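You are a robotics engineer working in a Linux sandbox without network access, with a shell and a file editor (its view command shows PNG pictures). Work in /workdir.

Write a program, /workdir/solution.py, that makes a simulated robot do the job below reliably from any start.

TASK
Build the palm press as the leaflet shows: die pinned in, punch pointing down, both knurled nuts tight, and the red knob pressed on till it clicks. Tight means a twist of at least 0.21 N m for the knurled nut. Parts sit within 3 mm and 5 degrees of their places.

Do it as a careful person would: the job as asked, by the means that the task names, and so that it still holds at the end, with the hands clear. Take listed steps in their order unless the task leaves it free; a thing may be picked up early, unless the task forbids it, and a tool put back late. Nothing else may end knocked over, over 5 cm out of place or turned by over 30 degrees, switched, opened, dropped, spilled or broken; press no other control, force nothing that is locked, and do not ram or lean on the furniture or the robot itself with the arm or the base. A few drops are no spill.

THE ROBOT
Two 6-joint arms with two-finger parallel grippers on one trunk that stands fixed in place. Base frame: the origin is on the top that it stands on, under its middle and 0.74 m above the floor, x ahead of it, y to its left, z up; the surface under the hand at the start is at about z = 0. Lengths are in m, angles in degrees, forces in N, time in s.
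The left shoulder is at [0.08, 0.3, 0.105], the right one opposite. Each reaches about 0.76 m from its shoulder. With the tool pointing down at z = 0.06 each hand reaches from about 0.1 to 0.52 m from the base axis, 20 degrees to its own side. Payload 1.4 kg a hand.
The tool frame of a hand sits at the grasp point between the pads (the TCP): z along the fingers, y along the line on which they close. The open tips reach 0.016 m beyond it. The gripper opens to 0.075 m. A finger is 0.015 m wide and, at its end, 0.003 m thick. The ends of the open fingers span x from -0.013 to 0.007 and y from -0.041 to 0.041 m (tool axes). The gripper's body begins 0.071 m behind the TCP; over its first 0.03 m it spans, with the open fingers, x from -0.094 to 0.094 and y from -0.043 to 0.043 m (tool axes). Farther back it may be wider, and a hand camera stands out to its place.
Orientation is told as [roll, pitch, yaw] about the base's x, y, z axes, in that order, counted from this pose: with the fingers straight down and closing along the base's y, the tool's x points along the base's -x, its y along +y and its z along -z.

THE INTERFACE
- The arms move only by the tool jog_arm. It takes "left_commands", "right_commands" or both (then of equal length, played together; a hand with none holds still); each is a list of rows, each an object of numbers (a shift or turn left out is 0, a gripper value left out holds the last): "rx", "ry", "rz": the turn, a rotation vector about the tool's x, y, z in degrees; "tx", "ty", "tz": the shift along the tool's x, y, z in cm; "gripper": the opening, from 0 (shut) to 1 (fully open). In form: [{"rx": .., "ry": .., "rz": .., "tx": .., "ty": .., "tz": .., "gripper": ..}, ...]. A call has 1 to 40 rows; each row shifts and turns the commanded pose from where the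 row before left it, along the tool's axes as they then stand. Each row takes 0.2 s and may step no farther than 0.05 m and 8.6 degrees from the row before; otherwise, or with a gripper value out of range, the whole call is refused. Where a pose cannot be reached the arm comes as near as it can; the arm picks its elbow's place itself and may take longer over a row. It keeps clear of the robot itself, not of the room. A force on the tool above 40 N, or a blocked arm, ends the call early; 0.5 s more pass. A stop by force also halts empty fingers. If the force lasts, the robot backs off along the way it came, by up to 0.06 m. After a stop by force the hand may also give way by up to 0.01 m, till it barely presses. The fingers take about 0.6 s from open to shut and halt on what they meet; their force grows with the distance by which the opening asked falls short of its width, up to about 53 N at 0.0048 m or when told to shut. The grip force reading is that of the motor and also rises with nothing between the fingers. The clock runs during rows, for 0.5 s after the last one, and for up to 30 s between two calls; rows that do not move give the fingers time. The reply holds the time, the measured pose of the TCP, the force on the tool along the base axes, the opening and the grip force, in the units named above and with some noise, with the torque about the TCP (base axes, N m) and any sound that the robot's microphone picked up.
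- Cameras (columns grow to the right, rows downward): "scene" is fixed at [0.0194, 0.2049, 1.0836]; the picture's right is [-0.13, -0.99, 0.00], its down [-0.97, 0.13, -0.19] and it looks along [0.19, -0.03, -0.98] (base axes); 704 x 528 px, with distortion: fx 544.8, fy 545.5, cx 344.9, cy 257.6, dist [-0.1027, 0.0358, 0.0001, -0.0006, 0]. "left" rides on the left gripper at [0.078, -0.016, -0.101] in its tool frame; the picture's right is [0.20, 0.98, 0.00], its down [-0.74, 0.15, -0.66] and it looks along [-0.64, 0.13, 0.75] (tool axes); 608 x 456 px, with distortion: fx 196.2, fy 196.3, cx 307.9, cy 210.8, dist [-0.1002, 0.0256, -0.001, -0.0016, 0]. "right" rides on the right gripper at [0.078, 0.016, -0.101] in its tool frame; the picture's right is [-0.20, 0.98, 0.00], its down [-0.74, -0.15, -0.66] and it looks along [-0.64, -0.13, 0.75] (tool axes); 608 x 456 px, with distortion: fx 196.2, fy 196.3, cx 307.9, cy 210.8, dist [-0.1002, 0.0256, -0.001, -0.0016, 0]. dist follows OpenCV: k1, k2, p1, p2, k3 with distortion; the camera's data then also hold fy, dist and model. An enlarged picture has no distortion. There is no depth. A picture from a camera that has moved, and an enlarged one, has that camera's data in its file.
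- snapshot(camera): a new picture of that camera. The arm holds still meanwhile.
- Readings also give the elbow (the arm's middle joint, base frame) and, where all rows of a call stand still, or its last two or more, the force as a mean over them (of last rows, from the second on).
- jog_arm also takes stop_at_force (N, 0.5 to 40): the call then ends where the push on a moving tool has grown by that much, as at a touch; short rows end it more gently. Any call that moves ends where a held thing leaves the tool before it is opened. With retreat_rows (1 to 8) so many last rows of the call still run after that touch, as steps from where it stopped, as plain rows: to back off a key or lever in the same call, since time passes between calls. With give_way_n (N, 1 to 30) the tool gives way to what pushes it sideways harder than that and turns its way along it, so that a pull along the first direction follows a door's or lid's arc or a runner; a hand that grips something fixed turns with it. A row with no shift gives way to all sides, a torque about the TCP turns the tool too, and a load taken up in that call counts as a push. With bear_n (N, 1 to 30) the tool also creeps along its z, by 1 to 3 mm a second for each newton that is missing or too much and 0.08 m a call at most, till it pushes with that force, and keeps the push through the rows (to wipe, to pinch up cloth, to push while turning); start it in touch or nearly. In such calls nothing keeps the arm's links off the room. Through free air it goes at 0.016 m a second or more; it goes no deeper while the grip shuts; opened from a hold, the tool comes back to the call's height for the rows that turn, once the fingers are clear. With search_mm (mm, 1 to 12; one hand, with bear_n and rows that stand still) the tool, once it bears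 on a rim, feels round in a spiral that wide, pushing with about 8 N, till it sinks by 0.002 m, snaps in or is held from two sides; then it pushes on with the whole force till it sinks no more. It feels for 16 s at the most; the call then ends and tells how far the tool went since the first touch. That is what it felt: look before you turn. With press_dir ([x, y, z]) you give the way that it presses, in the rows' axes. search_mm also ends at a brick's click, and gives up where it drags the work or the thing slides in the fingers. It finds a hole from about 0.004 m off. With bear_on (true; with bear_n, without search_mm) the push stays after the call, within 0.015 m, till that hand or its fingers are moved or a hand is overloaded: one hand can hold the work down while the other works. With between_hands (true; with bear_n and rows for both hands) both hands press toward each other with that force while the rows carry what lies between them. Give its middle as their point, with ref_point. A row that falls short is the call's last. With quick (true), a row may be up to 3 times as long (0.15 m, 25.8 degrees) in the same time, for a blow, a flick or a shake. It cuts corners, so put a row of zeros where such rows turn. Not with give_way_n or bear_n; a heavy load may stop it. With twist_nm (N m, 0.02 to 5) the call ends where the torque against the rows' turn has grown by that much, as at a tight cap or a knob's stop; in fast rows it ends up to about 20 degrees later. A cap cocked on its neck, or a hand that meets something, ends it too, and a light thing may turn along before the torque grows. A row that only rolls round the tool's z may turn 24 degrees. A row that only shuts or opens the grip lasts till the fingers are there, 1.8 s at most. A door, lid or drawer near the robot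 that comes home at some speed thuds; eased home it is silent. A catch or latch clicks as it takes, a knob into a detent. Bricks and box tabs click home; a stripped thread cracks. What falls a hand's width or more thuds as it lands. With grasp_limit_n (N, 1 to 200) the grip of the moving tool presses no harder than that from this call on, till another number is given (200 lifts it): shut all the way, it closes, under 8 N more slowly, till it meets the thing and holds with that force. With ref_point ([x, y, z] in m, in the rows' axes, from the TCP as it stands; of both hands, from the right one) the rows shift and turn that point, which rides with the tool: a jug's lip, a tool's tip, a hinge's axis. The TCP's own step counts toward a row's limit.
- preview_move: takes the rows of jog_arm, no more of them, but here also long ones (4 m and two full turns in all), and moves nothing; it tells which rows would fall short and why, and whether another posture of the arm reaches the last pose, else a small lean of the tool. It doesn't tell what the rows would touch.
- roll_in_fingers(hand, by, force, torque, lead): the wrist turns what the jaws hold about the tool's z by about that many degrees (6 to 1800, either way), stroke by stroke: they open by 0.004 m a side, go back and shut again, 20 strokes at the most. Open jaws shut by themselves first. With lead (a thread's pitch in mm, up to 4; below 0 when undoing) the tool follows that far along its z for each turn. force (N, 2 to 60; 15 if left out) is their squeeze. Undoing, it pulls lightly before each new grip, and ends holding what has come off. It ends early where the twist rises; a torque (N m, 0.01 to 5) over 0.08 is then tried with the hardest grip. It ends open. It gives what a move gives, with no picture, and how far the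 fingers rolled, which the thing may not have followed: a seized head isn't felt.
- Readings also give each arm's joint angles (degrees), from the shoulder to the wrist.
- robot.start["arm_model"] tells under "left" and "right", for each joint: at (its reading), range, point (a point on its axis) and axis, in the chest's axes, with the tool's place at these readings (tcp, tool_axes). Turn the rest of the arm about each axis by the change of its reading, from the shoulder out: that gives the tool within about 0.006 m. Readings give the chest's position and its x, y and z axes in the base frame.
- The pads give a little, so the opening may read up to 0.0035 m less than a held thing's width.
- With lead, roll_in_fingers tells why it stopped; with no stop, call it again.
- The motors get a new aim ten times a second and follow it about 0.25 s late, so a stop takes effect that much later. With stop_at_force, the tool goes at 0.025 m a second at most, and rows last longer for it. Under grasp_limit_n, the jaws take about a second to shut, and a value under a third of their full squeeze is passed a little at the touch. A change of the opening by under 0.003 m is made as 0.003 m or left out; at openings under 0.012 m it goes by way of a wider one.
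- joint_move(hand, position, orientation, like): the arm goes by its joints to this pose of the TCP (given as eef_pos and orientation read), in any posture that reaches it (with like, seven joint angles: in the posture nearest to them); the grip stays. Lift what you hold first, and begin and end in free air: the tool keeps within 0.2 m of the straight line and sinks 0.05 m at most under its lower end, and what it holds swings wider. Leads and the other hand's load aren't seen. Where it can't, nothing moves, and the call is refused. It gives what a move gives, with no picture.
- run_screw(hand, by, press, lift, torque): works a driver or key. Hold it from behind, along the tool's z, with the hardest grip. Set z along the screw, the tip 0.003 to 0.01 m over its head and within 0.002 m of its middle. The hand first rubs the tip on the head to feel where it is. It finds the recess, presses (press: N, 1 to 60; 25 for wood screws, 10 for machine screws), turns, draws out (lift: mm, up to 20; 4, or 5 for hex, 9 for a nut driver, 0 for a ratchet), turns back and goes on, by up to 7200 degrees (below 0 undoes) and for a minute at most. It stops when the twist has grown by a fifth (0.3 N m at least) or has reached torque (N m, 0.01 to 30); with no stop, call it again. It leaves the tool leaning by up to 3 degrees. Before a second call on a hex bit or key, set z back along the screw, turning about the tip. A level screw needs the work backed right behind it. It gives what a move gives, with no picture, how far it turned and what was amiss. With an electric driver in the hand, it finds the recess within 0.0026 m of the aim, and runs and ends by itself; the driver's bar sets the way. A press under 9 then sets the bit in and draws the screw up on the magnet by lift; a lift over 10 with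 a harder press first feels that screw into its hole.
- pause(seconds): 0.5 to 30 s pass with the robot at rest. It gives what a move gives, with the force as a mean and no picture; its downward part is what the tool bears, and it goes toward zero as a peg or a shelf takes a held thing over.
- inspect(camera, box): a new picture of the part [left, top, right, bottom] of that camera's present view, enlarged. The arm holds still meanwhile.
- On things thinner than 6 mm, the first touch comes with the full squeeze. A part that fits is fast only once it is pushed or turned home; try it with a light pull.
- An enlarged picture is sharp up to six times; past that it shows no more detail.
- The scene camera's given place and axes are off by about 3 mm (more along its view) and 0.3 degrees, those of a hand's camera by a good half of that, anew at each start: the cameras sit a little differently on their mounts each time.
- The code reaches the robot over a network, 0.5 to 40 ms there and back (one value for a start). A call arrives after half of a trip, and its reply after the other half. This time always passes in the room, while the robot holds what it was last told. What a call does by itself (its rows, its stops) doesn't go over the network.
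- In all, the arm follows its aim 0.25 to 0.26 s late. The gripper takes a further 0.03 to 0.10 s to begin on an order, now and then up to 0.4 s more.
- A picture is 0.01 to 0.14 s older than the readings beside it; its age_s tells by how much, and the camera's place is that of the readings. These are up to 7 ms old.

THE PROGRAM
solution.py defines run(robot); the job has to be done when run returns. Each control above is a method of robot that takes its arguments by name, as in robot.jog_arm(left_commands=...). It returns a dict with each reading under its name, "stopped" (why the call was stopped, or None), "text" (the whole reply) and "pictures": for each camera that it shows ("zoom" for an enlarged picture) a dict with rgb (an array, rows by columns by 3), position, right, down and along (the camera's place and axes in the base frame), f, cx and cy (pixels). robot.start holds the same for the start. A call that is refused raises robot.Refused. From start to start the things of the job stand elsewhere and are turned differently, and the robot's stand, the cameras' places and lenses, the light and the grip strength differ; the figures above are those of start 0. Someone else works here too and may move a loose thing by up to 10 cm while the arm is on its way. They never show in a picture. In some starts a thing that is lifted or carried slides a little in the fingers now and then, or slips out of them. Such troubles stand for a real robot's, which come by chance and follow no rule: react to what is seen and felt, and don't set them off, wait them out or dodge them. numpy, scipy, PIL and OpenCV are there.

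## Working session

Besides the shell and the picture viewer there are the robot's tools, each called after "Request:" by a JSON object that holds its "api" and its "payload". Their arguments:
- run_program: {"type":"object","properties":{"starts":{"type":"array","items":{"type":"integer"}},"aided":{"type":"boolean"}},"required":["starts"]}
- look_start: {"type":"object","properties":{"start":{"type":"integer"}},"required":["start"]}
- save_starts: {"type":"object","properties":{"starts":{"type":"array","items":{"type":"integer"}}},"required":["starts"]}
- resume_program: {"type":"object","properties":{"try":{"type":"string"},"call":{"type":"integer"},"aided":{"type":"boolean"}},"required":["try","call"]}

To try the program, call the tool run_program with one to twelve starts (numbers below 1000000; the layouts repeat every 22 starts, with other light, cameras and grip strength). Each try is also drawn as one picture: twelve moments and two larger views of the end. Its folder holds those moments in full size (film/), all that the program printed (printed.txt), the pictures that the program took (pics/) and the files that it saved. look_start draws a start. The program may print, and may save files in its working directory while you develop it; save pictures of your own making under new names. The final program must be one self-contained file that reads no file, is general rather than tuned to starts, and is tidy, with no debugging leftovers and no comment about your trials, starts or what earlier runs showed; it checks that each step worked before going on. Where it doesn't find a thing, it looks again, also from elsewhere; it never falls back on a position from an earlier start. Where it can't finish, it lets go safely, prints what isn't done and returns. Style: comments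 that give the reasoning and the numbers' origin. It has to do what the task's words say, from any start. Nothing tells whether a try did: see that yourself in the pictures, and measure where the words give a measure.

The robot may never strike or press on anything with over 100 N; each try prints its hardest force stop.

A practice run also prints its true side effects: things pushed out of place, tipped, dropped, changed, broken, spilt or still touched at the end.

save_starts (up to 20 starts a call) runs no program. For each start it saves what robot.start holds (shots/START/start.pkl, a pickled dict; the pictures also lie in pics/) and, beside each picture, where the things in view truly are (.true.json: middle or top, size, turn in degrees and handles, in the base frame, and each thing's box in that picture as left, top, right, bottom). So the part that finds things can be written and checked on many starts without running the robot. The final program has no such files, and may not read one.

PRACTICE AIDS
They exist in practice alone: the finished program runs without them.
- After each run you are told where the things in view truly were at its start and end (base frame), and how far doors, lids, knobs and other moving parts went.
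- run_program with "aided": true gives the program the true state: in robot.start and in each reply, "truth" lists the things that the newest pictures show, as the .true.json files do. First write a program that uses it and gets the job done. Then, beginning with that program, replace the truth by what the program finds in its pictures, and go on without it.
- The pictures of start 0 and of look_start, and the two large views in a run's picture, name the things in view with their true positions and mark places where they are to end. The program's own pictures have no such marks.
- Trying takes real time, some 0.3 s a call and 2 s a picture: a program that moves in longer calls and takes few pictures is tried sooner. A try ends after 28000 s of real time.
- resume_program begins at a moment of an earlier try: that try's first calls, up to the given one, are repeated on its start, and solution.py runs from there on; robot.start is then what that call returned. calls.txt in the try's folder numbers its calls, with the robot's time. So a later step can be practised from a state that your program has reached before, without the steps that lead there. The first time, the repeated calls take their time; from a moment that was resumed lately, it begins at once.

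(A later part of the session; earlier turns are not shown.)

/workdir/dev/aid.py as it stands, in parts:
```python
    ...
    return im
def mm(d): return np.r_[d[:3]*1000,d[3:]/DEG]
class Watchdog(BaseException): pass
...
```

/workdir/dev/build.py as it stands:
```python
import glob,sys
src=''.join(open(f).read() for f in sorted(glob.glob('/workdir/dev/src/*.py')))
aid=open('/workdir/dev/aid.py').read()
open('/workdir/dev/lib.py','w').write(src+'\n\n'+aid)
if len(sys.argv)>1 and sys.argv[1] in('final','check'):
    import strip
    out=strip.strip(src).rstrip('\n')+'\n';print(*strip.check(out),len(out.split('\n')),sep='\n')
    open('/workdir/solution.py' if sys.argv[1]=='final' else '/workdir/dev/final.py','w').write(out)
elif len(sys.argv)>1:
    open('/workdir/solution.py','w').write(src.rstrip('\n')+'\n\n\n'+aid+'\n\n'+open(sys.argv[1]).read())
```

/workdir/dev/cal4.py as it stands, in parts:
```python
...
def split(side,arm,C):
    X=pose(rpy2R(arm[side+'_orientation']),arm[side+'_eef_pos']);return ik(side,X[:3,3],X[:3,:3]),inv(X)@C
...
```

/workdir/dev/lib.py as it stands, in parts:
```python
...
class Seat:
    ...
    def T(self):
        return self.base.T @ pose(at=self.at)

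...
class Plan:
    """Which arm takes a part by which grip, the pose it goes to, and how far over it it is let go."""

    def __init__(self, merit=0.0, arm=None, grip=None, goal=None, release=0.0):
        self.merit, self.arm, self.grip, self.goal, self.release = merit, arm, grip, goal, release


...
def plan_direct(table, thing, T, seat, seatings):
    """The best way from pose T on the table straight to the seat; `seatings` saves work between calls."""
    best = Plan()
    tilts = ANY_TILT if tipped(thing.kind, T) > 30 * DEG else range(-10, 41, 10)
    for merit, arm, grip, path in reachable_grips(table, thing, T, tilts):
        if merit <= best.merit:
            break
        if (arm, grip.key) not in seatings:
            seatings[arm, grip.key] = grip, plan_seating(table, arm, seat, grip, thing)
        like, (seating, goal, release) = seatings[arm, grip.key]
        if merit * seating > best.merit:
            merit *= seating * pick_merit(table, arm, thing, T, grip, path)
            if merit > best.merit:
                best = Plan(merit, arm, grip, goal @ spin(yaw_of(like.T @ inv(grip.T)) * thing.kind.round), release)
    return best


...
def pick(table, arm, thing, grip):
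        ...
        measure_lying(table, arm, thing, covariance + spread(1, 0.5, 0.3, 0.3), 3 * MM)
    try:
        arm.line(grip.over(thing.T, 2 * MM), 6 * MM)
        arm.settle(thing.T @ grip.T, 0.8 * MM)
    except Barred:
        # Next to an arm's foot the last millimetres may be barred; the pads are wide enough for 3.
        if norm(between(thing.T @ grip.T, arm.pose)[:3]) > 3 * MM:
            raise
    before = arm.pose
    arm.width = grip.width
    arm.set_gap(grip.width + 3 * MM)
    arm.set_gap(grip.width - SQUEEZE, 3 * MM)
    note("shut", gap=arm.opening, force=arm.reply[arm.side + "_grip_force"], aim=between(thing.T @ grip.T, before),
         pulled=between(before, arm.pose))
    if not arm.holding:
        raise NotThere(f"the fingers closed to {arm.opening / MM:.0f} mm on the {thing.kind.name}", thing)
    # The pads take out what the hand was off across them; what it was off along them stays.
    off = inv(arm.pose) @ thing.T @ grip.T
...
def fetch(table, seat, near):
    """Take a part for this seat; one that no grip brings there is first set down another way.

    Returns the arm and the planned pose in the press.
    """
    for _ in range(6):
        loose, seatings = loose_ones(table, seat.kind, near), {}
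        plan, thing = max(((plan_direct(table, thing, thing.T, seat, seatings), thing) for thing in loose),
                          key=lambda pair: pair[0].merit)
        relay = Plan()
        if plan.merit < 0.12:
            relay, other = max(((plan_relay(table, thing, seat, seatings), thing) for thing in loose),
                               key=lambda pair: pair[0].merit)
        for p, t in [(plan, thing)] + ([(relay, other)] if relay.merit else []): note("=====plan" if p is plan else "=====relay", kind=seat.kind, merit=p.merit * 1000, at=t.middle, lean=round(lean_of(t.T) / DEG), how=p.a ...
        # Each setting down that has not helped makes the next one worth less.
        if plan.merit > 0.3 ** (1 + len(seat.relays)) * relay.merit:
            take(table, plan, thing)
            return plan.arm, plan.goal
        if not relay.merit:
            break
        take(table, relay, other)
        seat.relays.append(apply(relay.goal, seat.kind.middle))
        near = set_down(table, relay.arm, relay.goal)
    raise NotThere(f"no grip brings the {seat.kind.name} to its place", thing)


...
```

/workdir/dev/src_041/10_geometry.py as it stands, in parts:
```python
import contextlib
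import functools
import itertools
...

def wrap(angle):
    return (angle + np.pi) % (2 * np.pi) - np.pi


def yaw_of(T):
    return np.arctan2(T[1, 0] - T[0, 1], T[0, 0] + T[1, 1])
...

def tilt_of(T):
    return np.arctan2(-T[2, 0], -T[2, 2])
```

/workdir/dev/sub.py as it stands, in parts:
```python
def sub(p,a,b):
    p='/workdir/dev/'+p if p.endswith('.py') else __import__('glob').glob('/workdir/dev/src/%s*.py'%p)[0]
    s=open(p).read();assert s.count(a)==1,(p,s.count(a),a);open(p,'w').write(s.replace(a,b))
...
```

```bash
cd /workdir/dev; python3 - <<'E'
from sub import *
sub('10','''def wrap(angle):
    return (angle + np.pi) % (2 * np.pi) - np.pi


''','')
sub('10','''

def tilt_of(T):
    return np.arctan2(-T[2, 0], -T[2, 2])

''','')
sub('aid.py','def mm(d):','''def wrap(angle): return (angle + np.pi) % (2 * np.pi) - np.pi
def tilt_of(T): return np.arctan2(-T[2, 0], -T[2, 2])
def mm(d):''')
sub('70','    before = arm.pose\n    arm.width','    before = arm.pose    # DEV\n    arm.width')
sub('70','''    """Which arm takes a part by which grip, the pose it goes to, and how far over it it is let go."""

    def __init__(self, merit=0.0, arm=None, grip=None, goal=None, release=0.0):
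        self.merit, self.arm, self.grip, self.goal, self.release = merit, arm, grip, goal, release
''','''    """Which arm takes a part by which grip, and the pose that the part goes to."""

    def __init__(self, merit=0.0, arm=None, grip=None, goal=None):
        self.merit, self.arm, self.grip, self.goal = merit, arm, grip, goal
''')
sub('70','like, (seating, goal, release) = seatings','like, (seating, goal, _) = seatings')
sub('70','* thing.kind.round), release)','* thing.kind.round))')
sub('90',', release=p.release)',')')
sub('10','import contextlib\n','''"""Builds the palm press in the order of its leaflet.

The arms' readings are some millimetres and degrees off, while the parts have about one millimetre
of play. So the program goes by pictures, to which it fits the edges of simple solids:

1. It finds the press base, and learns each arm's errors from eight views of it.
2. It looks the table over with the hands' cameras till it knows where each part lies.
3. For each part it plans a grip, measures the part on the table and again in the fingers, measures
   the hand against the base, and lowers the part while it feels for resistance.
4. A picture has to show the part in its place, a nut has to bear the twist, and the knob has to
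   click. After any trouble it looks afresh and tries that step again.

Lengths are in metres and angles in radians, but the sizes of solids are written in millimetres.
A pose is a 4 by 4 matrix in the robot's base frame.
"""
import contextlib
''')
E
tail -c 300 src/10_geometry.py; head -c 200 src/20_shapes.py; python3 build.py final; cat src/20_shapes.py | sed -n 1,30p; cat src/40_arm.py
```

```text
], -1, 1))


FINGERS_DOWN = np.diag([-1.0, 1.0, -1.0])


def hand(at, heading, tilt):
    """A tool pose: its camera faces `heading`, and the fingers lean that way by `tilt`."""
    return pose(rz(heading) @ ry(-tilt) @ FINGERS_DOWN, at)


def heading_of(T):
    return np.arctan2(-T[0, 1], T[1, 1])

# ---------------------------------------------------------------- solids
# Every thing is a few boxes and cylinders in a frame of its own, given in mm. The same solids
# serve to draw its edges, to hides: unused eye
2651

# ---------------------------------------------------------------- solids
# Every thing is a few boxes and cylinders in a frame of its own, given in mm. The same solids
# serve to draw its edges, to tell what it hides and to keep the hand clear of it.

SKIN = 0.2 * MM     # an edge lying on a solid's surface does not count as hidden by that solid


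class Box:
    def __init__(self, x, y, z, paint=None, edges=True):
        self.low, self.high = np.array([x, y, z], float).T * MM
        self.paint, self.edges = paint, edges
        self.corners = np.array(list(itertools.product(*zip(self.low, self.high))))

    def outline(self, eye, step):
        """Points and directions along the edges that border a face turned to the eye."""
        points, along = [np.zeros((0, 3))], [np.zeros((0, 3))]
        for a, b, c in ((0, 1, 2), (1, 2, 0), (2, 0, 1)):
            n = max(2, int((self.high[a] - self.low[a]) / step))
            run = self.low[a] + (np.arange(n) + 0.5) / n * (self.high[a] - self.low[a])
            faces = [((self.low[k], eye[k] < self.low[k]), (self.high[k], eye[k] > self.high[k]))
                     for k in (b, c)]
            for (at_b, sees_b), (at_c, sees_c) in itertools.product(*faces):
                if sees_b or sees_c:
                    p = np.empty((n, 3))
                    p[:, a], p[:, b], p[:, c] = run, at_b, at_c
                    points.append(p)
                    along.append(np.tile(np.eye(3)[a], (n, 1)))
        return np.vstack(points), np.vstack(along)


# ---------------------------------------------------------------- the arms
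# Link lengths and joint ranges are those of robot.start["arm_model"], taken to the posture with
# the upper arm upright and the fingers down. Its third joint is fixed and is left out here.

ARM_BASE = {"left": np.array([0.06, 0.3, 0.105]), "right": np.array([0.06, -0.3, 0.105])}
MIRROR = {"left": 1.0, "right": -1.0}
SHOULDER_OUT, UPPER_ARM, FOREARM, WRIST_DROP = 0.02, 0.264, np.array([0.245, 0.0, 0.06]), 0.074
WRIST_TO_TCP = np.array([0.044, 0.0, 0.1663])
JOINT_LOW = np.array([-148, -88, 24, -88, 2, -118]) * DEG      # the elbow is straight at 14 degrees
JOINT_HIGH = np.array([173, 118, 175, 88, 178, 118]) * DEG
STIFFNESS = np.array([80, 80, 80, 5, 5, 5])     # N m per radian, measured by pressing on the table
FULL_GAP = 0.075


def rotations(axis, angles):
    """One rotation matrix about x, y or z (axis 0, 1, 2) for each angle."""
    b, c = (axis + 1) % 3, (axis + 2) % 3
    R = np.zeros((len(angles), 3, 3))
    R[:, axis, axis] = 1
    R[:, b, b] = R[:, c, c] = np.cos(angles)
    R[:, c, b] = np.sin(angles)
    R[:, b, c] = -R[:, c, b]
    return R


def forward(side, q):
    """Tool poses, and the shoulder, elbow and two wrist points, for rows of joint angles."""
    q, s = np.atleast_2d(q), MIRROR[side]
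    swing = rotations(2, -s * q[:, 0])
    pitch = np.cumsum(q[:, 1:4] - [0, np.pi / 2, np.pi / 2], axis=1)
    upper, fore, wrist = (swing @ rotations(1, pitch[:, k]) for k in range(3))
    links = [swing[:, :, 0] * SHOULDER_OUT, upper[:, :, 2] * UPPER_ARM, fore @ FOREARM,
             -wrist[:, :, 2] * WRIST_DROP]
    joints = ARM_BASE[side] + np.cumsum(np.stack(links, axis=1), axis=1)
    T = np.tile(np.eye(4), (len(q), 1, 1))
    T[:, :3, :3] = (wrist @ rotations(0, s * (q[:, 4] - np.pi / 2))
                    @ rotations(2, s * q[:, 5]) @ FINGERS_DOWN)
    T[:, :3, 3] = joints[:, 3] + T[:, :3, :3] @ WRIST_TO_TCP
    return T, joints


def inverse(side, T):
    """Joint angles (elbow up) for tool poses; the arm is stretched out where it is too short."""
    T, s = np.reshape(T, (-1, 4, 4)), MIRROR[side]
    wrist = T[:, :3, 3] - T[:, :3, :3] @ WRIST_TO_TCP - ARM_BASE[side]
    swing = np.arctan2(wrist[:, 1], wrist[:, 0])
    M = rotations(2, -swing) @ T[:, :3, :3] @ FINGERS_DOWN
    pitch = np.arctan2(M[:, 0, 2], M[:, 2, 2])
    sway, roll = -np.arcsin(np.clip(M[:, 1, 2], -1, 1)), np.arctan2(M[:, 1, 0], M[:, 1, 1])
    out = np.hypot(wrist[:, 0], wrist[:, 1]) - SHOULDER_OUT + WRIST_DROP * np.sin(pitch)
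    up = wrist[:, 2] + WRIST_DROP * np.cos(pitch)
    span = np.hypot(out, up)
    cosine = (UPPER_ARM ** 2 + span ** 2 - FOREARM @ FOREARM) / (2 * UPPER_ARM * span)
    upper = np.arctan2(out, up) - np.arccos(np.clip(cosine, -1, 1))
    fore = (np.arctan2(FOREARM[2], FOREARM[0])
            - np.arctan2(up - UPPER_ARM * np.cos(upper), out - UPPER_ARM * np.sin(upper)))
    return np.c_[-s * swing, upper, fore - upper + np.pi / 2, pitch - fore + np.pi / 2,
                 s * sway + np.pi / 2, s * roll]


def joint_room(q):
    """How far the joint nearest to its end is from it; below zero out of reach."""
    return np.nan_to_num(np.minimum(q - JOINT_LOW, JOINT_HIGH - q).min(-1), nan=-1.0)


def read_pose(reply, side):
    rot = Rotation.from_euler("xyz", reply[side + "_orientation"], degrees=True).as_matrix()
    return pose(rot @ FINGERS_DOWN, reply[side + "_eef_pos"])


class ArmError:
    """Where the hand truly is for given readings, learnt anew from pictures of the press.

    Terms: a zero error for each joint, sag of the four joints that carry weight, a shift and a
    lean of the arm's foot, and the seat of the camera on the hand.
    """

    # What to expect before any picture: the wrist carries most of the "2 to 6 degrees", and the
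    # camera's seat is off by "a good half" of 3 mm and 0.3 degrees.
    SPREAD = np.r_[np.array([2.0, 1.0, 1.0, 3.0, 3.0, 3.0]) * DEG,
                   np.array([0.75, 1.2, 4.5, 4.5]) * DEG,
                   np.array([30.0, 30.0, 6.0]) * MM, np.array([0.5, 1.0]) * DEG,
                   np.full(3, 1.5 * MM), np.full(3, 0.2 * DEG)]

    def __init__(self, side, mount):
        self.side, self.mount = side, mount
        self.forget()

    def forget(self):
        self.terms, self.sightings = np.zeros(len(self.SPREAD)), []

    @property
    def foot(self):
        return ARM_BASE[self.side] + self.terms[10:13]

    def move_world(self, move):
        """Tell all that was learnt in a world frame that is shifted and turned on the table."""
        self.sightings = [(q, move @ camera, weight) for q, camera, weight in self.sightings]
        self.terms[0] -= MIRROR[self.side] * yaw_of(move)
        self.terms[10:13] = apply(move, self.foot) - ARM_BASE[self.side]
        self.terms[13:15] = move[:2, :2] @ self.terms[13:15]

    def tool(self, q, terms=None):
        x = self.terms if terms is None else terms
        q = np.atleast_2d(q)
        T, joints = forward(self.side, q)
        # Sag follows the lever of the hand's weight, which acts about 0.07 m beyond the wrist.
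        lever = (joints[:, 3] + 0.07 * T[:, :3, 2])[:, None] - joints
        swing = -MIRROR[self.side] * q[:, :1]
        ahead = lever[..., 0] * np.cos(swing) + lever[..., 1] * np.sin(swing)
        aside = lever[:, 3:, 1] * np.cos(swing) - lever[:, 3:, 0] * np.sin(swing)
        bent = q + x[:6]
        bent[:, 1:5] += x[6:10] * np.c_[ahead[:, :3], -MIRROR[self.side] * aside]
        foot = ARM_BASE[self.side]
        stand = pose(turn((x[13], x[14], 0)), foot + x[10:13]) @ pose(at=-foot)
        return stand @ forward(self.side, bent)[0]

    def seat(self, terms=None):
        """The camera's pose in the tool's frame."""
        return nudged(self.mount, (self.terms if terms is None else terms)[15:])

    def joints(self, T):
        """The readings at which the tool truly has the poses T; NaN where it cannot have them."""
        T = np.reshape(T, (-1, 4, 4))
        aim, q = T, inverse(self.side, T)
        for _ in range(4):
            reached = self.tool(q)
            aim = aim @ np.linalg.inv(reached) @ T
            q = inverse(self.side, aim)
        q[np.abs(reached - T).max((1, 2)) > 2 * MM] = np.nan
        return q

    def learn(self, q, camera, covariance):
        """Add one sighting (the camera's true pose at readings q) and fit all terms again."""
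        slack = np.diag(np.r_[np.full(3, 0.3 * MM), np.full(3, 0.08 * DEG)] ** 2)
        weight = np.linalg.cholesky(np.linalg.inv(covariance + slack)).T
        self.sightings.append((q, camera, weight))
        Q, C, W = (np.array(column) for column in zip(*self.sightings[-40:]))

        def misfit(scaled):
            x = scaled * self.SPREAD
            P = self.tool(Q, x) @ self.seat(x)
            off = np.c_[P[:, :3, 3] - C[:, :3, 3],
                        turn_of(P[:, :3, :3] @ C[:, :3, :3].transpose(0, 2, 1))]
            off = np.einsum("nij,nj->ni", W, off)
            # A sighting that is many deviations out is a misfit and counts less.
            damp = (1 + (off ** 2).sum(1, keepdims=True) / 30) ** -0.25
            return np.r_[(off * damp).ravel(), scaled]

        self.terms = least_squares(misfit, self.terms / self.SPREAD, max_nfev=8).x * self.SPREAD
```

```bash
cd /workdir/dev; echo >> src/10_geometry.py; python3 build.py final; python3 - <<'E'
import re
s=open('/workdir/solution.py').read()
print([s[:m.start()].count('\n')+1 for m in re.finditer(r'\n\n\n\n',s)])
print([s[:m.start()].count('\n')+1 for m in re.finditer(r'[^\n]\n\n(def |class |# -----)',s) if not s[:m.start()].split('\n')[-1].startswith('#')])
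print([l for l in s.split('\n') if re.search(r'\b(trial|start \d|run \d|tried before|debug|open\()',l)])
E
cp -r src src_042; cp /workdir/solution.py /workdir/dev/final_042.txt
```

```text
hides: unused eye
2652
[844]
[693]
[]
```

Request:
{"api": "run_program", "payload": {"starts": [160,161,162,163,164,165,166,167,168,169,170,171]}}

```text
start 160: the program ran to its end; ended at 1510 s after 946 calls; force stops 0; side effects: none; picture: runs/042_start160/film.png
truly, at the start (base frame, m): brass die middle [0.391, -0.005, 0.01], turned 13.0 degrees; red die pin middle [0.405, -0.222, 0.018], turned 165.0 degrees; ram plate middle [0.458, 0.445, 0.019], turned 132.0 degrees; green crosshead middle [0.239, -0.24, 0.006], turned -20.0 degrees; push rod middle [0.215, -0.121, 0.049], turned -59.0 degrees; brass collar middle [0.33, 0.249, 0.01], turned -28.0 degrees; yellow press spring middle [0.181, 0.057, 0.02], turned -177.0 degrees; white spacer middle [0.283, -0.124, 0.014], turned 125.0 degrees; brass collar middle [0.082, 0.105, 0.01], turned 102.0 degrees; yellow press spring middle [0.241, 0.223, 0.02], turned 36.0 degrees; white spacer middle [0.407, 0.083, 0.014], turned 28.0 degrees; red palm knob middle [0.387, -0.13, 0.015], turned 118.0 degrees; knurled nut middle [0.134, 0.09, 0.009], turned -174.0 degrees; knurled nut middle [0.456, -0.245, 0.009], turned 64.0 degrees; wooden rest middle [0.405, 0.29, 0.012], turned -90.0 degrees; press base middle [0.285, 0.08, 0.074], turned -90.0 degrees
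truly, at the end (base frame, m): brass die middle [0.282, 0.08, 0.034], turned -90.0 degrees; red die pin middle [0.259, 0.08, 0.031], turned -150.0 degrees; ram plate middle [0.297, 0.08, 0.087], turned 90.0 degrees; green crosshead middle [0.297, 0.081, 0.134], turned 90.0 degrees; push rod middle [0.297, 0.081, 0.14], turned -28.0 degrees; brass collar middle [0.297, 0.138, 0.034], turned -43.0 degrees; yellow press spring middle [0.297, 0.138, 0.064], turned -157.0 degrees; white spacer middle [0.297, 0.138, 0.112], turned 124.0 degrees; brass collar middle [0.297, 0.022, 0.034], turned 101.0 degrees; yellow press spring middle [0.298, 0.022, 0.064], turned -10.0 degrees; white spacer middle [0.297, 0.022, 0.112], turned 53.0 degrees; red palm knob middle [0.297, 0.081, 0.186], turned 117.0 degrees; knurled nut middle [0.297, 0.138, 0.149], turned -130.0 degrees; knurled nut middle [0.297, 0.022, 0.149], turned 109.0 degrees; wooden rest middle [0.405, 0.29, 0.012], turned -90.0 degrees; pin block middle [0.201, -0.097, 0.011], turned -59.0 degrees
The nut is tight: it bore 0.56 N m after 6.0 turns.
The nut is tight: it bore 0.49 N m after 6.9 turns.
The press is built.

start 161: the program ran to its end; ended at 1558 s after 953 calls; force stops 0; side effects: none; picture: runs/042_start161/film.png
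truly, at the start (base frame, m): brass die middle [0.309, 0.403, 0.01], turned 151.0 degrees; red die pin middle [0.273, -0.155, 0.018], turned -71.0 degrees; ram plate middle [0.524, 0.267, 0.019], turned 92.0 degrees; green crosshead middle [0.358, -0.227, 0.006], turned -70.0 degrees; push rod middle [0.141, -0.172, 0.049], turned -87.0 degrees; brass collar middle [0.417, 0.026, 0.01], turned 85.0 degrees; yellow press spring middle [0.225, 0.111, 0.02], turned -19.0 degrees; white spacer middle [0.317, -0.33, 0.014], turned 84.0 degrees; brass collar middle [0.177, 0.036, 0.01], turned -124.0 degrees; yellow press spring middle [0.293, 0.108, 0.02], turned 72.0 degrees; white spacer middle [0.234, -0.422, 0.014], turned 96.0 degrees; red palm knob middle [0.347, -0.484, 0.015], turned 36.0 degrees; knurled nut middle [0.435, -0.055, 0.009], turned -174.0 degrees; knurled nut middle [0.185, -0.307, 0.009], turned -158.0 degrees; wooden rest middle [0.405, 0.19, 0.012], turned -90.0 degrees; blue cord spool middle [0.635, 0.44, 0.045], turned -90.0 degrees
truly, at the end (base frame, m): brass die middle [0.281, -0.02, 0.034], turned -90.0 degrees; red die pin middle [0.259, -0.02, 0.031], turned -57.0 degrees; ram plate middle [0.297, -0.021, 0.087], turned 90.0 degrees; green crosshead middle [0.296, -0.02, 0.134], turned 90.0 degrees; push rod middle [0.297, -0.02, 0.14], turned -73.0 degrees; brass collar middle [0.297, 0.038, 0.034], turned 85.0 degrees; yellow press spring middle [0.298, 0.038, 0.064], turned -29.0 degrees; white spacer middle [0.297, 0.038, 0.112], turned 156.0 degrees; brass collar middle [0.296, -0.078, 0.034], turned -154.0 degrees; yellow press spring middle [0.297, -0.078, 0.064], turned 47.0 degrees; white spacer middle [0.297, -0.078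, 0.112], turned -174.0 degrees; red palm knob middle [0.296, -0.02, 0.186], turned 111.0 degrees; knurled nut middle [0.297, 0.038, 0.149], turned -180.0 degrees; knurled nut middle [0.297, -0.078, 0.149], turned -75.0 degrees; wooden rest middle [0.405, 0.19, 0.012], turned -90.0 degrees; pin block middle [0.139, -0.147, 0.011], turned -87.0 degrees
Trouble with the crosshead: the crosshead is not where it was seen.
The nut is tight: it bore 0.50 N m after 6.2 turns.
The nut is tight: it bore 0.55 N m after 6.0 turns.
The press is built.

start 162: the program ran to its end; ended at 1495 s after 897 calls; force stops 0; side effects: none; picture: runs/042_start162/film.png
truly, at the start (base frame, m): brass die middle [0.118, 0.084, 0.01], turned 159.0 degrees; red die pin middle [0.467, -0.241, 0.018], turned -170.0 degrees; ram plate middle [0.198, 0.177, 0.019], turned -11.0 degrees; green crosshead middle [0.357, -0.249, 0.006], turned 106.0 degrees; push rod middle [0.266, -0.226, 0.049], turned -64.0 degrees; yellow press spring middle [0.4, 0.157, 0.02], turned 59.0 degrees; white spacer middle [0.383, 0.028, 0.014], turned 171.0 degrees; brass collar middle [0.169, 0.005, 0.01], turned -109.0 degrees; yellow press spring middle [0.201, 0.101, 0.02], turned -169.0 degrees; white spacer middle [0.135, -0.131, 0.014], turned 101.0 degrees; red palm knob middle [0.16, -0.371, 0.015], turned 173.0 degrees; knurled nut middle [0.095, -0.025, 0.009], turned -7.0 degrees; knurled nut middle [0.269, -0.102, 0.009], turned 59.0 degrees; wooden rest middle [0.405, 0.24, 0.012], turned -90.0 degrees; pin block middle [0.255, -0.202, 0.011], turned -64.0 degrees; leaflet middle [0.556, 0.157, 0.133], turned -89.0 degrees
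truly, at the end (base frame, m): brass die middle [0.281, 0.03, 0.034], turned -90.0 degrees; red die pin middle [0.259, 0.03, 0.031], turned -126.0 degrees; ram plate middle [0.297, 0.03, 0.087], turned -90.0 degrees; green crosshead middle [0.297, 0.03, 0.134], turned -90.0 degrees; push rod middle [0.296, 0.031, 0.14], turned -49.0 degrees; brass collar middle [0.297, -0.028, 0.034], turned -36.0 degrees; white spacer middle [0.297, -0.028, 0.112], turned 95.0 degrees; brass collar middle [0.297, 0.088, 0.034], turned -97.0 degrees; yellow press spring middle [0.297, -0.028, 0.064], turned -125.0 degrees; white spacer middle [0.297, 0.088, 0.112], turned 147.0 degrees; red palm knob middle [0.296, 0.031, 0.186], turned -127.0 degrees; knurled nut middle [0.297, -0.028, 0.149], turned -91.0 degrees; knurled nut middle [0.297, 0.088, 0.149], turned 99.0 degrees; pin block middle [0.253, -0.199, 0.011], turned -64.0 degrees; wooden rest middle [0.405, 0.24, 0.012], turned -90.0 degrees; leaflet middle [0.556, 0.157, 0.133], turned -89.0 degrees
Trouble with the collar: the collar is not where it was seen.
The nut is tight: it bore 0.57 N m after 6.2 turns.
The nut is tight: it bore 0.52 N m after 6.2 turns.
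The press is built.

start 163: the program ran to its end; ended at 1625 s after 1012 calls; force stops 0; side effects: none; picture: runs/042_start163/film.png
truly, at the start (base frame, m): brass die middle [0.142, 0.19, 0.01], turned -55.0 degrees; red die pin middle [0.115, 0.122, 0.018], turned -121.0 degrees; ram plate middle [0.221, 0.384, 0.019], turned -178.0 degrees; green crosshead middle [0.422, -0.329, 0.006], turned 41.0 degrees; push rod middle [0.209, -0.195, 0.049], turned -90.0 degrees; brass collar middle [0.392, 0.034, 0.01], turned 88.0 degrees; yellow press spring middle [0.227, 0.246, 0.02], turned 88.0 degrees; white spacer middle [0.437, -0.158, 0.014], turned -153.0 degrees; brass collar middle [0.387, 0.374, 0.01], turned 158.0 degrees; yellow press spring middle [0.282, 0.24, 0.02], turned 42.0 degrees; white spacer middle [0.37, -0.218, 0.014], turned -94.0 degrees; red palm knob middle [0.094, 0.033, 0.015], turned 173.0 degrees; knurled nut middle [0.292, -0.107, 0.009], turned 78.0 degrees; knurled nut middle [0.295, -0.211, 0.009], turned -141.0 degrees; wooden rest middle [0.405, 0.24, 0.012], turned -90.0 degrees; pin block middle [0.209, -0.168, 0.011], turned -90.0 degrees
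truly, at the end (base frame, m): brass die middle [0.28, 0.03, 0.034], turned -90.0 degrees; red die pin middle [0.259, 0.03, 0.031], turned -167.0 degrees; ram plate middle [0.297, 0.03, 0.087], turned 90.0 degrees; green crosshead middle [0.296, 0.03, 0.134], turned 90.0 degrees; push rod middle [0.297, 0.03, 0.14], turned -61.0 degrees; brass collar middle [0.297, -0.028, 0.034], turned 117.0 degrees; white spacer middle [0.297, -0.028, 0.112], turned -109.0 degrees; brass collar middle [0.297, 0.088, 0.034], turned 98.0 degrees; yellow press spring middle [0.297, 0.088, 0.064], turned 11.0 degrees; white spacer middle [0.297, 0.088, 0.112], turned -94.0 degrees; red palm knob middle [0.297, 0.03, 0.186], turned -98.0 degrees; knurled nut middle [0.297, -0.028, 0.149], turned 45.0 degrees; knurled nut middle [0.297, 0.088, 0.149], turned -116.0 degrees; wooden rest middle [0.405, 0.24, 0.012], turned -90.0 degrees; pin block middle [0.208, -0.166, 0.011], turned -90.0 degrees; blue cord spool middle [0.635, 0.49, 0.045], turned -90.0 degrees
Trouble with the spring: the spring is held up 78 mm over its place.
Trouble with the spring: the spring is held up 78 mm over its place.
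The nut is tight: it bore 0.49 N m after 6.2 turns.
The nut is tight: it bore 0.36 N m after 6.0 turns.
The press is built.

start 164: the program ran to its end; ended at 1656 s after 1056 calls; force stops 0; side effects: none; picture: runs/042_start164/film.png
truly, at the start (base frame, m): brass die middle [0.112, 0.058, 0.01], turned 57.0 degrees; red die pin middle [0.263, -0.461, 0.018], turned 6.0 degrees; ram plate middle [0.421, 0.081, 0.023], turned 107.0 degrees; green crosshead middle [0.414, -0.378, 0.006], turned 0.0 degrees; push rod middle [0.228, -0.309, 0.049], turned -107.0 degrees; brass collar middle [0.219, 0.117, 0.01], turned -21.0 degrees; yellow press spring middle [0.424, 0.304, 0.02], turned -130.0 degrees; white spacer middle [0.386, -0.193, 0.014], turned -112.0 degrees; brass collar middle [0.109, 0.194, 0.01], turned -18.0 degrees; yellow press spring middle [0.463, -0.07, 0.02], turned -140.0 degrees; white spacer middle [0.315, -0.283, 0.014], turned -126.0 degrees; red palm knob middle [0.208, -0.524, 0.015], turned 107.0 degrees; knurled nut middle [0.459, -0.157, 0.009], turned 46.0 degrees; knurled nut middle [0.399, -0.065, 0.009], turned -140.0 degrees; wooden rest middle [0.405, 0.14, 0.012], turned -90.0 degrees; pin block middle [0.236, -0.284, 0.011], turned -107.0 degrees
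truly, at the end (base frame, m): brass die middle [0.281, -0.07, 0.034], turned -89.0 degrees; red die pin middle [0.259, -0.07, 0.031], turned 81.0 degrees; ram plate middle [0.296, -0.07, 0.087], turned 90.0 degrees; green crosshead middle [0.297, -0.07, 0.134], turned 90.0 degrees; push rod middle [0.296, -0.07, 0.14], turned -30.0 degrees; brass collar middle [0.297, -0.012, 0.034], turned -51.0 degrees; yellow press spring middle [0.296, -0.128, 0.064], turned 173.0 degrees; white spacer middle [0.297, -0.012, 0.112], turned -81.0 degrees; brass collar middle [0.297, -0.128, 0.034], turned -150.0 degrees; yellow press spring middle [0.297, -0.013, 0.064], turned -126.0 degrees; white spacer middle [0.297, -0.127, 0.112], turned -95.0 degrees; red palm knob middle [0.296, -0.07, 0.186], turned -147.0 degrees; knurled nut middle [0.297, -0.128, 0.149], turned 79.0 degrees; knurled nut middle [0.297, -0.012, 0.149], turned -122.0 degrees; pin block middle [0.235, -0.284, 0.011], turned -108.0 degrees; wooden rest middle [0.405, 0.14, 0.012], turned -90.0 degrees
Trouble with the collar: the collar is held up 84 mm over its place.
Trouble with the collar: the collar is held up 83 mm over its place.
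The nut is tight: it bore 0.72 N m after 6.2 turns.
The nut is tight: it bore 0.49 N m after 6.1 turns.
The press is built.

start 165: the program ran to its end; ended at 5067 s after 4097 calls; force stops 0; side effects: none; picture: runs/042_start165/film.png
truly, at the start (base frame, m): brass die middle [0.284, 0.288, 0.01], turned 57.0 degrees; red die pin middle [0.383, 0.039, 0.018], turned 118.0 degrees; ram plate middle [0.197, 0.153, 0.019], turned 56.0 degrees; green crosshead middle [0.445, -0.24, 0.006], turned -101.0 degrees; push rod middle [0.163, -0.221, 0.049], turned -87.0 degrees; brass collar middle [0.227, -0.146, 0.01], turned -160.0 degrees; yellow press spring middle [0.349, 0.213, 0.02], turned -136.0 degrees; white spacer middle [0.378, -0.147, 0.014], turned -125.0 degrees; brass collar middle [0.168, -0.046, 0.01], turned 77.0 degrees; yellow press spring middle [0.169, 0.254, 0.02], turned -146.0 degrees; white spacer middle [0.18, -0.292, 0.014], turned 7.0 degrees; red palm knob middle [0.322, -0.351, 0.015], turned 50.0 degrees; knurled nut middle [0.325, -0.246, 0.009], turned 74.0 degrees; knurled nut middle [0.436, -0.414, 0.009], turned -46.0 degrees; wooden rest middle [0.405, 0.19, 0.012], turned -90.0 degrees; pin block middle [0.162, -0.194, 0.011], turned -87.0 degrees
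truly, at the end (base frame, m): brass die middle [0.281, -0.02, 0.034], turned -90.0 degrees; ram plate middle [0.296, -0.02, 0.087], turned -90.0 degrees; green crosshead middle [0.297, -0.02, 0.134], turned -90.0 degrees; push rod middle [0.163, -0.221, 0.049], turned -87.0 degrees; brass collar middle [0.297, -0.078, 0.034], turned 129.0 degrees; yellow press spring middle [0.297, -0.078, 0.064], turned 95.0 degrees; red palm knob middle [0.322, -0.351, 0.015], turned 50.0 degrees; knurled nut middle [0.297, 0.038, 0.149], turned 13.0 degrees; wooden rest middle [0.405, 0.19, 0.012], turned -90.0 degrees; pin block middle [0.162, -0.194, 0.011], turned -87.0 degrees; blue cord spool middle [0.635, 0.44, 0.045], turned -90.0 degrees; yellow webbing roll middle [0.625, -0.47, 0.013], turned -90.0 degrees
Trouble with the ram plate: the right arm stopped: stopped in row 6 (right hand): the held thing left the tool; the commanded pose is now the measured one.
Trouble with the spacer: the spacer is not where it was seen.
Trouble with the knurled nut: the nut is no longer on its stud.
Trouble with the knurled nut: the knurled nut is not seen in its place.
The nut is tight: it bore 0.50 N m after 6.0 turns.
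Trouble with the knurled nut: the knurled nut is not where it was seen.
Trouble with the knurled nut: no grip brings the knurled nut to its place.
Trouble with the knurled nut: no knurled nut is to be seen.
Trouble with the knurled nut: the knurled nut is not where it was seen.
Trouble with the knurled nut: the knurled nut is not where it was seen.
Trouble with the knurled nut: the knurled nut is not where it was seen.
Trouble with the knurled nut: no knurled nut is to be seen.
Trouble with the knurled nut: no grip brings the knurled nut to its place.
Trouble with the knurled nut: no knurled nut is to be seen.
Trouble with the knurled nut: no knurled nut is to be seen.
Trouble with the knurled nut: no knurled nut is to be seen.
Trouble with the knurled nut: no knurled nut is to be seen.
Stopped: the knurled nut could not be built in. Not built in: knurled nut, push rod, knob.

start 166: the program ran to its end; ended at 1697 s after 1034 calls; force stops 0; side effects: none; picture: runs/042_start166/film.png
truly, at the start (base frame, m): brass die middle [0.43, 0.21, 0.01], turned -100.0 degrees; red die pin middle [0.163, -0.065, 0.018], turned -127.0 degrees; ram plate middle [0.394, -0.05, 0.019], turned 104.0 degrees; green crosshead middle [0.399, -0.345, 0.006], turned -104.0 degrees; push rod middle [0.203, -0.325, 0.049], turned -108.0 degrees; brass collar middle [0.29, 0.016, 0.01], turned 106.0 degrees; yellow press spring middle [0.236, 0.309, 0.02], turned -6.0 degrees; white spacer middle [0.227, -0.386, 0.014], turned -19.0 degrees; brass collar middle [0.101, 0.097, 0.01], turned 144.0 degrees; yellow press spring middle [0.475, -0.033, 0.02], turned -43.0 degrees; white spacer middle [0.201, -0.187, 0.014], turned 177.0 degrees; red palm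 knob middle [0.437, -0.216, 0.015], turned 55.0 degrees; knurled nut middle [0.135, -0.16, 0.009], turned 49.0 degrees; knurled nut middle [0.323, -0.52, 0.009], turned -62.0 degrees; pin block middle [0.212, -0.299, 0.011], turned -108.0 degrees; wooden rest middle [0.405, 0.09, 0.012], turned -90.0 degrees
truly, at the end (base frame, m): brass die middle [0.281, -0.119, 0.034], turned -90.0 degrees; red die pin middle [0.259, -0.12, 0.031], turned -141.0 degrees; ram plate middle [0.297, -0.12, 0.087], turned 90.0 degrees; green crosshead middle [0.298, -0.121, 0.134], turned -90.0 degrees; push rod middle [0.298, -0.12, 0.14], turned -29.0 degrees; brass collar middle [0.297, -0.178, 0.034], turned 86.0 degrees; yellow press spring middle [0.297, -0.178, 0.064], turned -110.0 degrees; white spacer middle [0.297, -0.062, 0.112], turned 117.0 degrees; brass collar middle [0.297, -0.062, 0.034], turned 100.0 degrees; yellow press spring middle [0.297, -0.062, 0.064], turned -27.0 degrees; white spacer middle [0.297, -0.177, 0.112], turned -133.0 degrees; red palm knob middle [0.298, -0.12, 0.186], turned 71.0 degrees; knurled nut middle [0.297, -0.178, 0.149], turned 56.0 degrees; knurled nut middle [0.297, -0.062, 0.149], turned 27.0 degrees; pin block middle [0.21, -0.299, 0.011], turned -110.0 degrees; press base middle [0.285, -0.12, 0.074], turned -90.0 degrees
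Trouble with the crosshead: the crosshead is not where it was seen.
The nut is tight: it bore 0.58 N m after 6.1 turns.
The nut is tight: it bore 0.58 N m after 6.1 turns.
The press is built.

start 167: the program ran to its end; ended at 1798 s after 1064 calls; force stops 0; side effects: none; picture: runs/042_start167/film.png
truly, at the start (base frame, m): brass die middle [0.097, -0.103, 0.01], turned 159.0 degrees; red die pin middle [0.304, -0.298, 0.018], turned 106.0 degrees; ram plate middle [0.409, 0.12, 0.016], turned 72.0 degrees; green crosshead middle [0.365, -0.154, 0.006], turned 120.0 degrees; push rod middle [0.224, -0.251, 0.049], turned -102.0 degrees; brass collar middle [0.319, 0.265, 0.01], turned 178.0 degrees; yellow press spring middle [0.181, 0.113, 0.02], turned -69.0 degrees; white spacer middle [0.29, -0.357, 0.014], turned 141.0 degrees; yellow press spring middle [0.401, -0.02, 0.02], turned 41.0 degrees; white spacer middle [0.009, -0.448, 0.014], turned -135.0 degrees; red palm knob middle [-0.015, -0.187, 0.015], turned 156.0 degrees; knurled nut middle [0.406, -0.369, 0.009], turned 143.0 degrees; knurled nut middle [0.235, -0.439, 0.009], turned -49.0 degrees; pin block middle [0.229, -0.225, 0.011], turned -102.0 degrees; blue cord spool middle [0.585, 0.39, 0.045], turned -90.0 degrees; wooden rest middle [0.336, 0.107, 0.012], turned -104.0 degrees
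truly, at the end (base frame, m): brass die middle [0.23, -0.07, 0.034], turned -91.0 degrees; red die pin middle [0.208, -0.07, 0.031], turned 167.0 degrees; ram plate middle [0.247, -0.07, 0.087], turned 90.0 degrees; green crosshead middle [0.247, -0.07, 0.134], turned -90.0 degrees; push rod middle [0.247, -0.07, 0.14], turned -30.0 degrees; brass collar middle [0.247, -0.012, 0.034], turned 120.0 degrees; yellow press spring middle [0.247, -0.128, 0.064], turned -99.0 degrees; white spacer middle [0.247, -0.012, 0.112], turned -143.0 degrees; brass collar middle [0.247, -0.128, 0.034], turned 176.0 degrees; yellow press spring middle [0.247, -0.011, 0.064], turned 59.0 degrees; white spacer middle [0.247, -0.128, 0.112], turned 62.0 degrees; red palm knob middle [0.247, -0.07, 0.186], turned -82.0 degrees; knurled nut middle [0.247, -0.128, 0.149], turned 175.0 degrees; knurled nut middle [0.247, -0.012, 0.149], turned 36.0 degrees; pin block middle [0.229, -0.225, 0.011], turned -102.0 degrees; blue cord spool middle [0.585, 0.39, 0.045], turned -90.0 degrees
Trouble with the ram plate: no grip brings the ram plate to its place.
The nut is tight: it bore 0.65 N m after 6.2 turns.
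Trouble with the knurled nut: the right arm stopped: stopped in row 7 (right hand): the held thing left the tool; the commanded pose is now the measured one.
The nut is tight: it bore 0.67 N m after 6.3 turns.
Trouble with the knob: the left arm stopped: out of reach.
The press is built.

start 168: the program ran to its end; ended at 2237 s after 1451 calls; force stops 0; side effects: none; picture: runs/042_start168/film.png
truly, at the start (base frame, m): brass die middle [0.238, 0.329, 0.01], turned 28.0 degrees; red die pin middle [0.119, -0.235, 0.018], turned 17.0 degrees; ram plate middle [0.354, 0.303, 0.016], turned 94.0 degrees; green crosshead middle [0.439, -0.091, 0.006], turned 89.0 degrees; push rod middle [0.241, -0.207, 0.049], turned -55.0 degrees; brass collar middle [0.171, 0.162, 0.01], turned -60.0 degrees; yellow press spring middle [0.312, 0.227, 0.02], turned -79.0 degrees; white spacer middle [0.294, -0.366, 0.014], turned 83.0 degrees; brass collar middle [0.414, 0.118, 0.01], turned -147.0 degrees; yellow press spring middle [0.277, 0.173, 0.02], turned 178.0 degrees; white spacer middle [0.362, -0.323, 0.014], turned -92.0 degrees; red palm knob middle [0.324, -0.134, 0.015], turned 136.0 degrees; knurled nut middle [0.129, 0.045, 0.009], turned -172.0 degrees; knurled nut middle [0.482, -0.272, 0.009], turned 29.0 degrees; wooden rest middle [0.405, 0.24, 0.012], turned -90.0 degrees; pin block middle [0.225, -0.184, 0.011], turned -55.0 degrees
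truly, at the end (base frame, m): brass die middle [0.282, 0.03, 0.034], turned -90.0 degrees; red die pin middle [0.26, 0.03, 0.031], turned 0.0 degrees; ram plate middle [0.297, 0.03, 0.087], turned -90.0 degrees; green crosshead middle [0.298, 0.031, 0.134], turned 90.0 degrees; push rod middle [0.297, 0.031, 0.14], turned -30.0 degrees; brass collar middle [0.297, -0.028, 0.034], turned -92.0 degrees; yellow press spring middle [0.297, -0.027, 0.064], turned -149.0 degrees; white spacer middle [0.297, 0.088, 0.112], turned 162.0 degrees; brass collar middle [0.298, 0.088, 0.034], turned -161.0 degrees; yellow press spring middle [0.297, 0.087, 0.064], turned 163.0 degrees; white spacer middle [0.296, -0.028, 0.112], turned -48.0 degrees; red palm knob middle [0.297, 0.031, 0.186], turned 135.0 degrees; knurled nut middle [0.297, 0.088, 0.149], turned -147.0 degrees; knurled nut middle [0.297, -0.028, 0.149], turned 54.0 degrees; wooden rest middle [0.405, 0.24, 0.012], turned -90.0 degrees; pin block middle [0.224, -0.184, 0.011], turned -56.0 degrees
Trouble with the die: the die is not where it was seen.
Trouble with the die pin: the right arm stopped: out of reach.
Trouble with the ram plate: from close by it is a ram plate that leans 91 degrees.
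The nut is tight: it bore 0.59 N m after 6.1 turns.
Trouble with the knurled nut: the nut is no longer on its stud.
Trouble with the knurled nut: the knurled nut is not seen in its place.
Trouble with the knurled nut: the knurled nut is not where it was seen.
The nut is tight: it bore 0.64 N m after 6.4 turns.
The press is built.

start 169: the program ran to its end; ended at 1604 s after 1197 calls; force stops 0; side effects: none; picture: runs/042_start169/film.png
truly, at the start (base frame, m): brass die middle [0.254, 0.433, 0.01], turned -72.0 degrees; red die pin middle [0.338, -0.144, 0.018], turned -164.0 degrees; ram plate middle [0.449, 0.338, 0.019], turned 79.0 degrees; green crosshead middle [0.347, -0.289, 0.006], turned 137.0 degrees; brass collar middle [0.362, 0.409, 0.01], turned -69.0 degrees; yellow press spring middle [0.298, 0.23, 0.02], turned 86.0 degrees; white spacer middle [0.078, 0.062, 0.014], turned 22.0 degrees; brass collar middle [0.222, 0.263, 0.01], turned -173.0 degrees; yellow press spring middle [0.14, 0.437, 0.02], turned 65.0 degrees; white spacer middle [0.064, -0.125, 0.014], turned -125.0 degrees; red palm knob middle [0.531, -0.149, 0.015], turned -69.0 degrees; knurled nut middle [0.434, 0.159, 0.009], turned -89.0 degrees; knurled nut middle [0.308, -0.07, 0.009], turned 50.0 degrees; wooden rest middle [0.405, 0.29, 0.012], turned -90.0 degrees; press base middle [0.285, 0.08, 0.074], turned -90.0 degrees; yellow webbing roll middle [0.625, -0.37, 0.013], turned -90.0 degrees
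truly, at the end (base frame, m): brass die middle [0.283, 0.108, 0.034], turned -92.0 degrees; red die pin middle [0.261, 0.109, 0.031], turned -105.0 degrees; ram plate middle [0.299, 0.107, 0.087], turned -92.0 degrees; green crosshead middle [0.299, 0.108, 0.134], turned -92.0 degrees; push rod middle [0.236, -0.147, 0.049], turned -60.0 degrees; brass collar middle [0.301, 0.165, 0.034], turned -113.0 degrees; yellow press spring middle [0.301, 0.165, 0.064], turned 70.0 degrees; white spacer middle [0.297, 0.049, 0.112], turned 97.0 degrees; brass collar middle [0.297, 0.049, 0.034], turned 110.0 degrees; yellow press spring middle [0.297, 0.049, 0.064], turned -92.0 degrees; white spacer middle [0.301, 0.165, 0.112], turned -50.0 degrees; red palm knob middle [0.531, -0.149, 0.015], turned -69.0 degrees; knurled nut middle [0.147, 0.039, 0.009], turned 75.0 degrees; knurled nut middle [0.301, 0.165, 0.152], turned 138.0 degrees; wooden rest middle [0.405, 0.29, 0.012], turned -90.0 degrees; press base middle [0.287, 0.107, 0.074], turned -92.0 degrees
Trouble with the knurled nut: the nut is no longer on its stud.
Trouble with the knurled nut: the knurled nut sits loose, 2 mm off its place.
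Trouble with the knurled nut: the left arm stopped: stopped in row 4 (left hand): the held thing left the tool; the commanded pose is now the measured one.
Trouble with the knurled nut: the knurled nut sits loose, 2 mm off its place.
Trouble with the knurled nut: the left hand is held 12 mm off its aim.
Trouble with the knurled nut: the left arm stopped: stopped in row 7 (left hand): the held thing left the tool; the commanded pose is now the measured one.
Trouble with the knurled nut: no grip brings the knurled nut to its place.
Trouble with the knurled nut: the press is not where it was seen.
Trouble with the knurled nut: the left hand is held 5 mm off its aim.
Trouble with the knurled nut: the left hand is held 6 mm off its aim.
Trouble with the knurled nut: the left hand is held 7 mm off its aim.
Stopped: the knurled nut could not be built in. Not built in: knurled nut, knurled nut, push rod, knob.

start 170: the program ran to its end; ended at 1492 s after 932 calls; force stops 0; side effects: none; picture: runs/042_start170/film.png
truly, at the start (base frame, m): brass die middle [0.175, 0.134, 0.01], turned 84.0 degrees; red die pin middle [0.189, -0.125, 0.018], turned -27.0 degrees; ram plate middle [0.415, 0.233, 0.019], turned 56.0 degrees; green crosshead middle [0.4, -0.456, 0.006], turned -91.0 degrees; push rod middle [0.284, -0.326, 0.049], turned -57.0 degrees; brass collar middle [0.239, 0.053, 0.01], turned 165.0 degrees; yellow press spring middle [0.446, -0.003, 0.02], turned 157.0 degrees; white spacer middle [0.213, -0.446, 0.014], turned -4.0 degrees; brass collar middle [0.348, 0.026, 0.01], turned 38.0 degrees; yellow press spring middle [0.269, 0.134, 0.02], turned 115.0 degrees; white spacer middle [0.033, -0.163, 0.014], turned -69.0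 degrees; red palm knob middle [0.262, -0.519, 0.015], turned 49.0 degrees; knurled nut middle [0.188, 0.055, 0.009], turned 150.0 degrees; knurled nut middle [0.426, -0.189, 0.009], turned 158.0 degrees; pin block middle [0.269, -0.303, 0.011], turned -57.0 degrees; press base middle [0.285, -0.12, 0.074], turned -90.0 degrees
truly, at the end (base frame, m): brass die middle [0.281, -0.12, 0.034], turned -90.0 degrees; red die pin middle [0.259, -0.12, 0.031], turned -86.0 degrees; ram plate middle [0.296, -0.119, 0.087], turned -90.0 degrees; green crosshead middle [0.296, -0.119, 0.134], turned 90.0 degrees; push rod middle [0.296, -0.12, 0.14], turned -16.0 degrees; brass collar middle [0.297, -0.178, 0.034], turned 168.0 degrees; yellow press spring middle [0.297, -0.178, 0.064], turned 142.0 degrees; white spacer middle [0.297, -0.062, 0.112], turned 102.0 degrees; brass collar middle [0.297, -0.063, 0.034], turned 39.0 degrees; yellow press spring middle [0.297, -0.062, 0.064], turned 101.0 degrees; red palm knob middle [0.296, -0.12, 0.186], turned 125.0 degrees; knurled nut middle [0.297, -0.062, 0.149], turned 104.0 degrees; knurled nut middle [0.297, -0.178, 0.149], turned 130.0 degrees; pin block middle [0.268, -0.305, 0.011], turned -58.0 degrees; press base middle [0.285, -0.12, 0.074], turned -90.0 degrees; blue cord spool middle [0.635, 0.34, 0.045], turned -90.0 degrees
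Trouble with the collar: the collar is not where it was seen.
The nut is tight: it bore 0.50 N m after 6.3 turns.
The nut is tight: it bore 0.63 N m after 6.6 turns.
The press is built.

start 171: the program ran to its end; ended at 1490 s after 908 calls; force stops 0; side effects: none; picture: runs/042_start171/film.png
truly, at the start (base frame, m): brass die middle [0.109, -0.013, 0.01], turned 170.0 degrees; red die pin middle [0.235, -0.244, 0.018], turned 180.0 degrees; ram plate middle [0.353, 0.181, 0.022], turned -89.0 degrees; green crosshead middle [0.364, -0.048, 0.006], turned 120.0 degrees; push rod middle [0.235, -0.181, 0.049], turned -106.0 degrees; brass collar middle [0.087, 0.153, 0.01], turned 42.0 degrees; yellow press spring middle [0.28, 0.2, 0.02], turned -27.0 degrees; white spacer middle [0.277, -0.259, 0.014], turned 130.0 degrees; brass collar middle [0.059, 0.059, 0.01], turned -68.0 degrees; yellow press spring middle [0.133, 0.22, 0.02], turned -156.0 degrees; white spacer middle [0.256, -0.449, 0.014], turned 116.0 degrees; red palm knob middle [0.041, -0.081, 0.015], turned -173.0 degrees; knurled nut middle [0.244, -0.331, 0.009], turned 12.0 degrees; knurled nut middle [0.178, -0.356, 0.009], turned 145.0 degrees; wooden rest middle [0.355, 0.24, 0.012], turned -90.0 degrees; leaflet middle [0.551, 0.166, 0.133], turned -86.0 degrees
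truly, at the end (base frame, m): brass die middle [0.231, 0.03, 0.034], turned -90.0 degrees; red die pin middle [0.209, 0.03, 0.031], turned -91.0 degrees; ram plate middle [0.247, 0.03, 0.087], turned -90.0 degrees; green crosshead middle [0.247, 0.031, 0.134], turned 90.0 degrees; push rod middle [0.247, 0.031, 0.14], turned -93.0 degrees; brass collar middle [0.246, -0.028, 0.034], turned 11.0 degrees; yellow press spring middle [0.247, 0.088, 0.064], turned -47.0 degrees; white spacer middle [0.247, 0.088, 0.112], turned 127.0 degrees; brass collar middle [0.247, 0.088, 0.034], turned 24.0 degrees; red palm knob middle [0.247, 0.031, 0.186], turned 96.0 degrees; knurled nut middle [0.247, 0.088, 0.149], turned 101.0 degrees; knurled nut middle [0.247, -0.028, 0.149], turned -70.0 degrees; wooden rest middle [0.355, 0.241, 0.012], turned -90.0 degrees; pin block middle [0.241, -0.152, 0.011], turned -107.0 degrees; blue cord spool middle [0.585, 0.49, 0.045], turned -90.0 degrees; yellow webbing roll middle [0.575, -0.42, 0.013], turned -90.0 degrees
The nut is tight: it bore 0.50 N m after 6.4 turns.
The nut is tight: it bore 0.53 N m after 6.1 turns.
The press is built.
```

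```bash
cd /workdir/runs/042_start168; ls; ls pics | wc -l; head -5 calls.txt; grep -n "twist" calls.txt | head -5; ls film | head -20
```

```text
calls.txt
film
film.png
pics
printed.txt
solution.py
1150
1 3.4 s jog_arm
2 6.7 s jog_arm
3 6.8 s snapshot
4 6.9 s inspect
5 8.4 s joint_move
00_0s.png
01_46s.png
02_123s.png
03_199s.png
04_326s.png
05_504s.png
06_771s.png
07_949s.png
08_1177s.png
09_1448s.png
10_1888s.png
11_2237s.png
```

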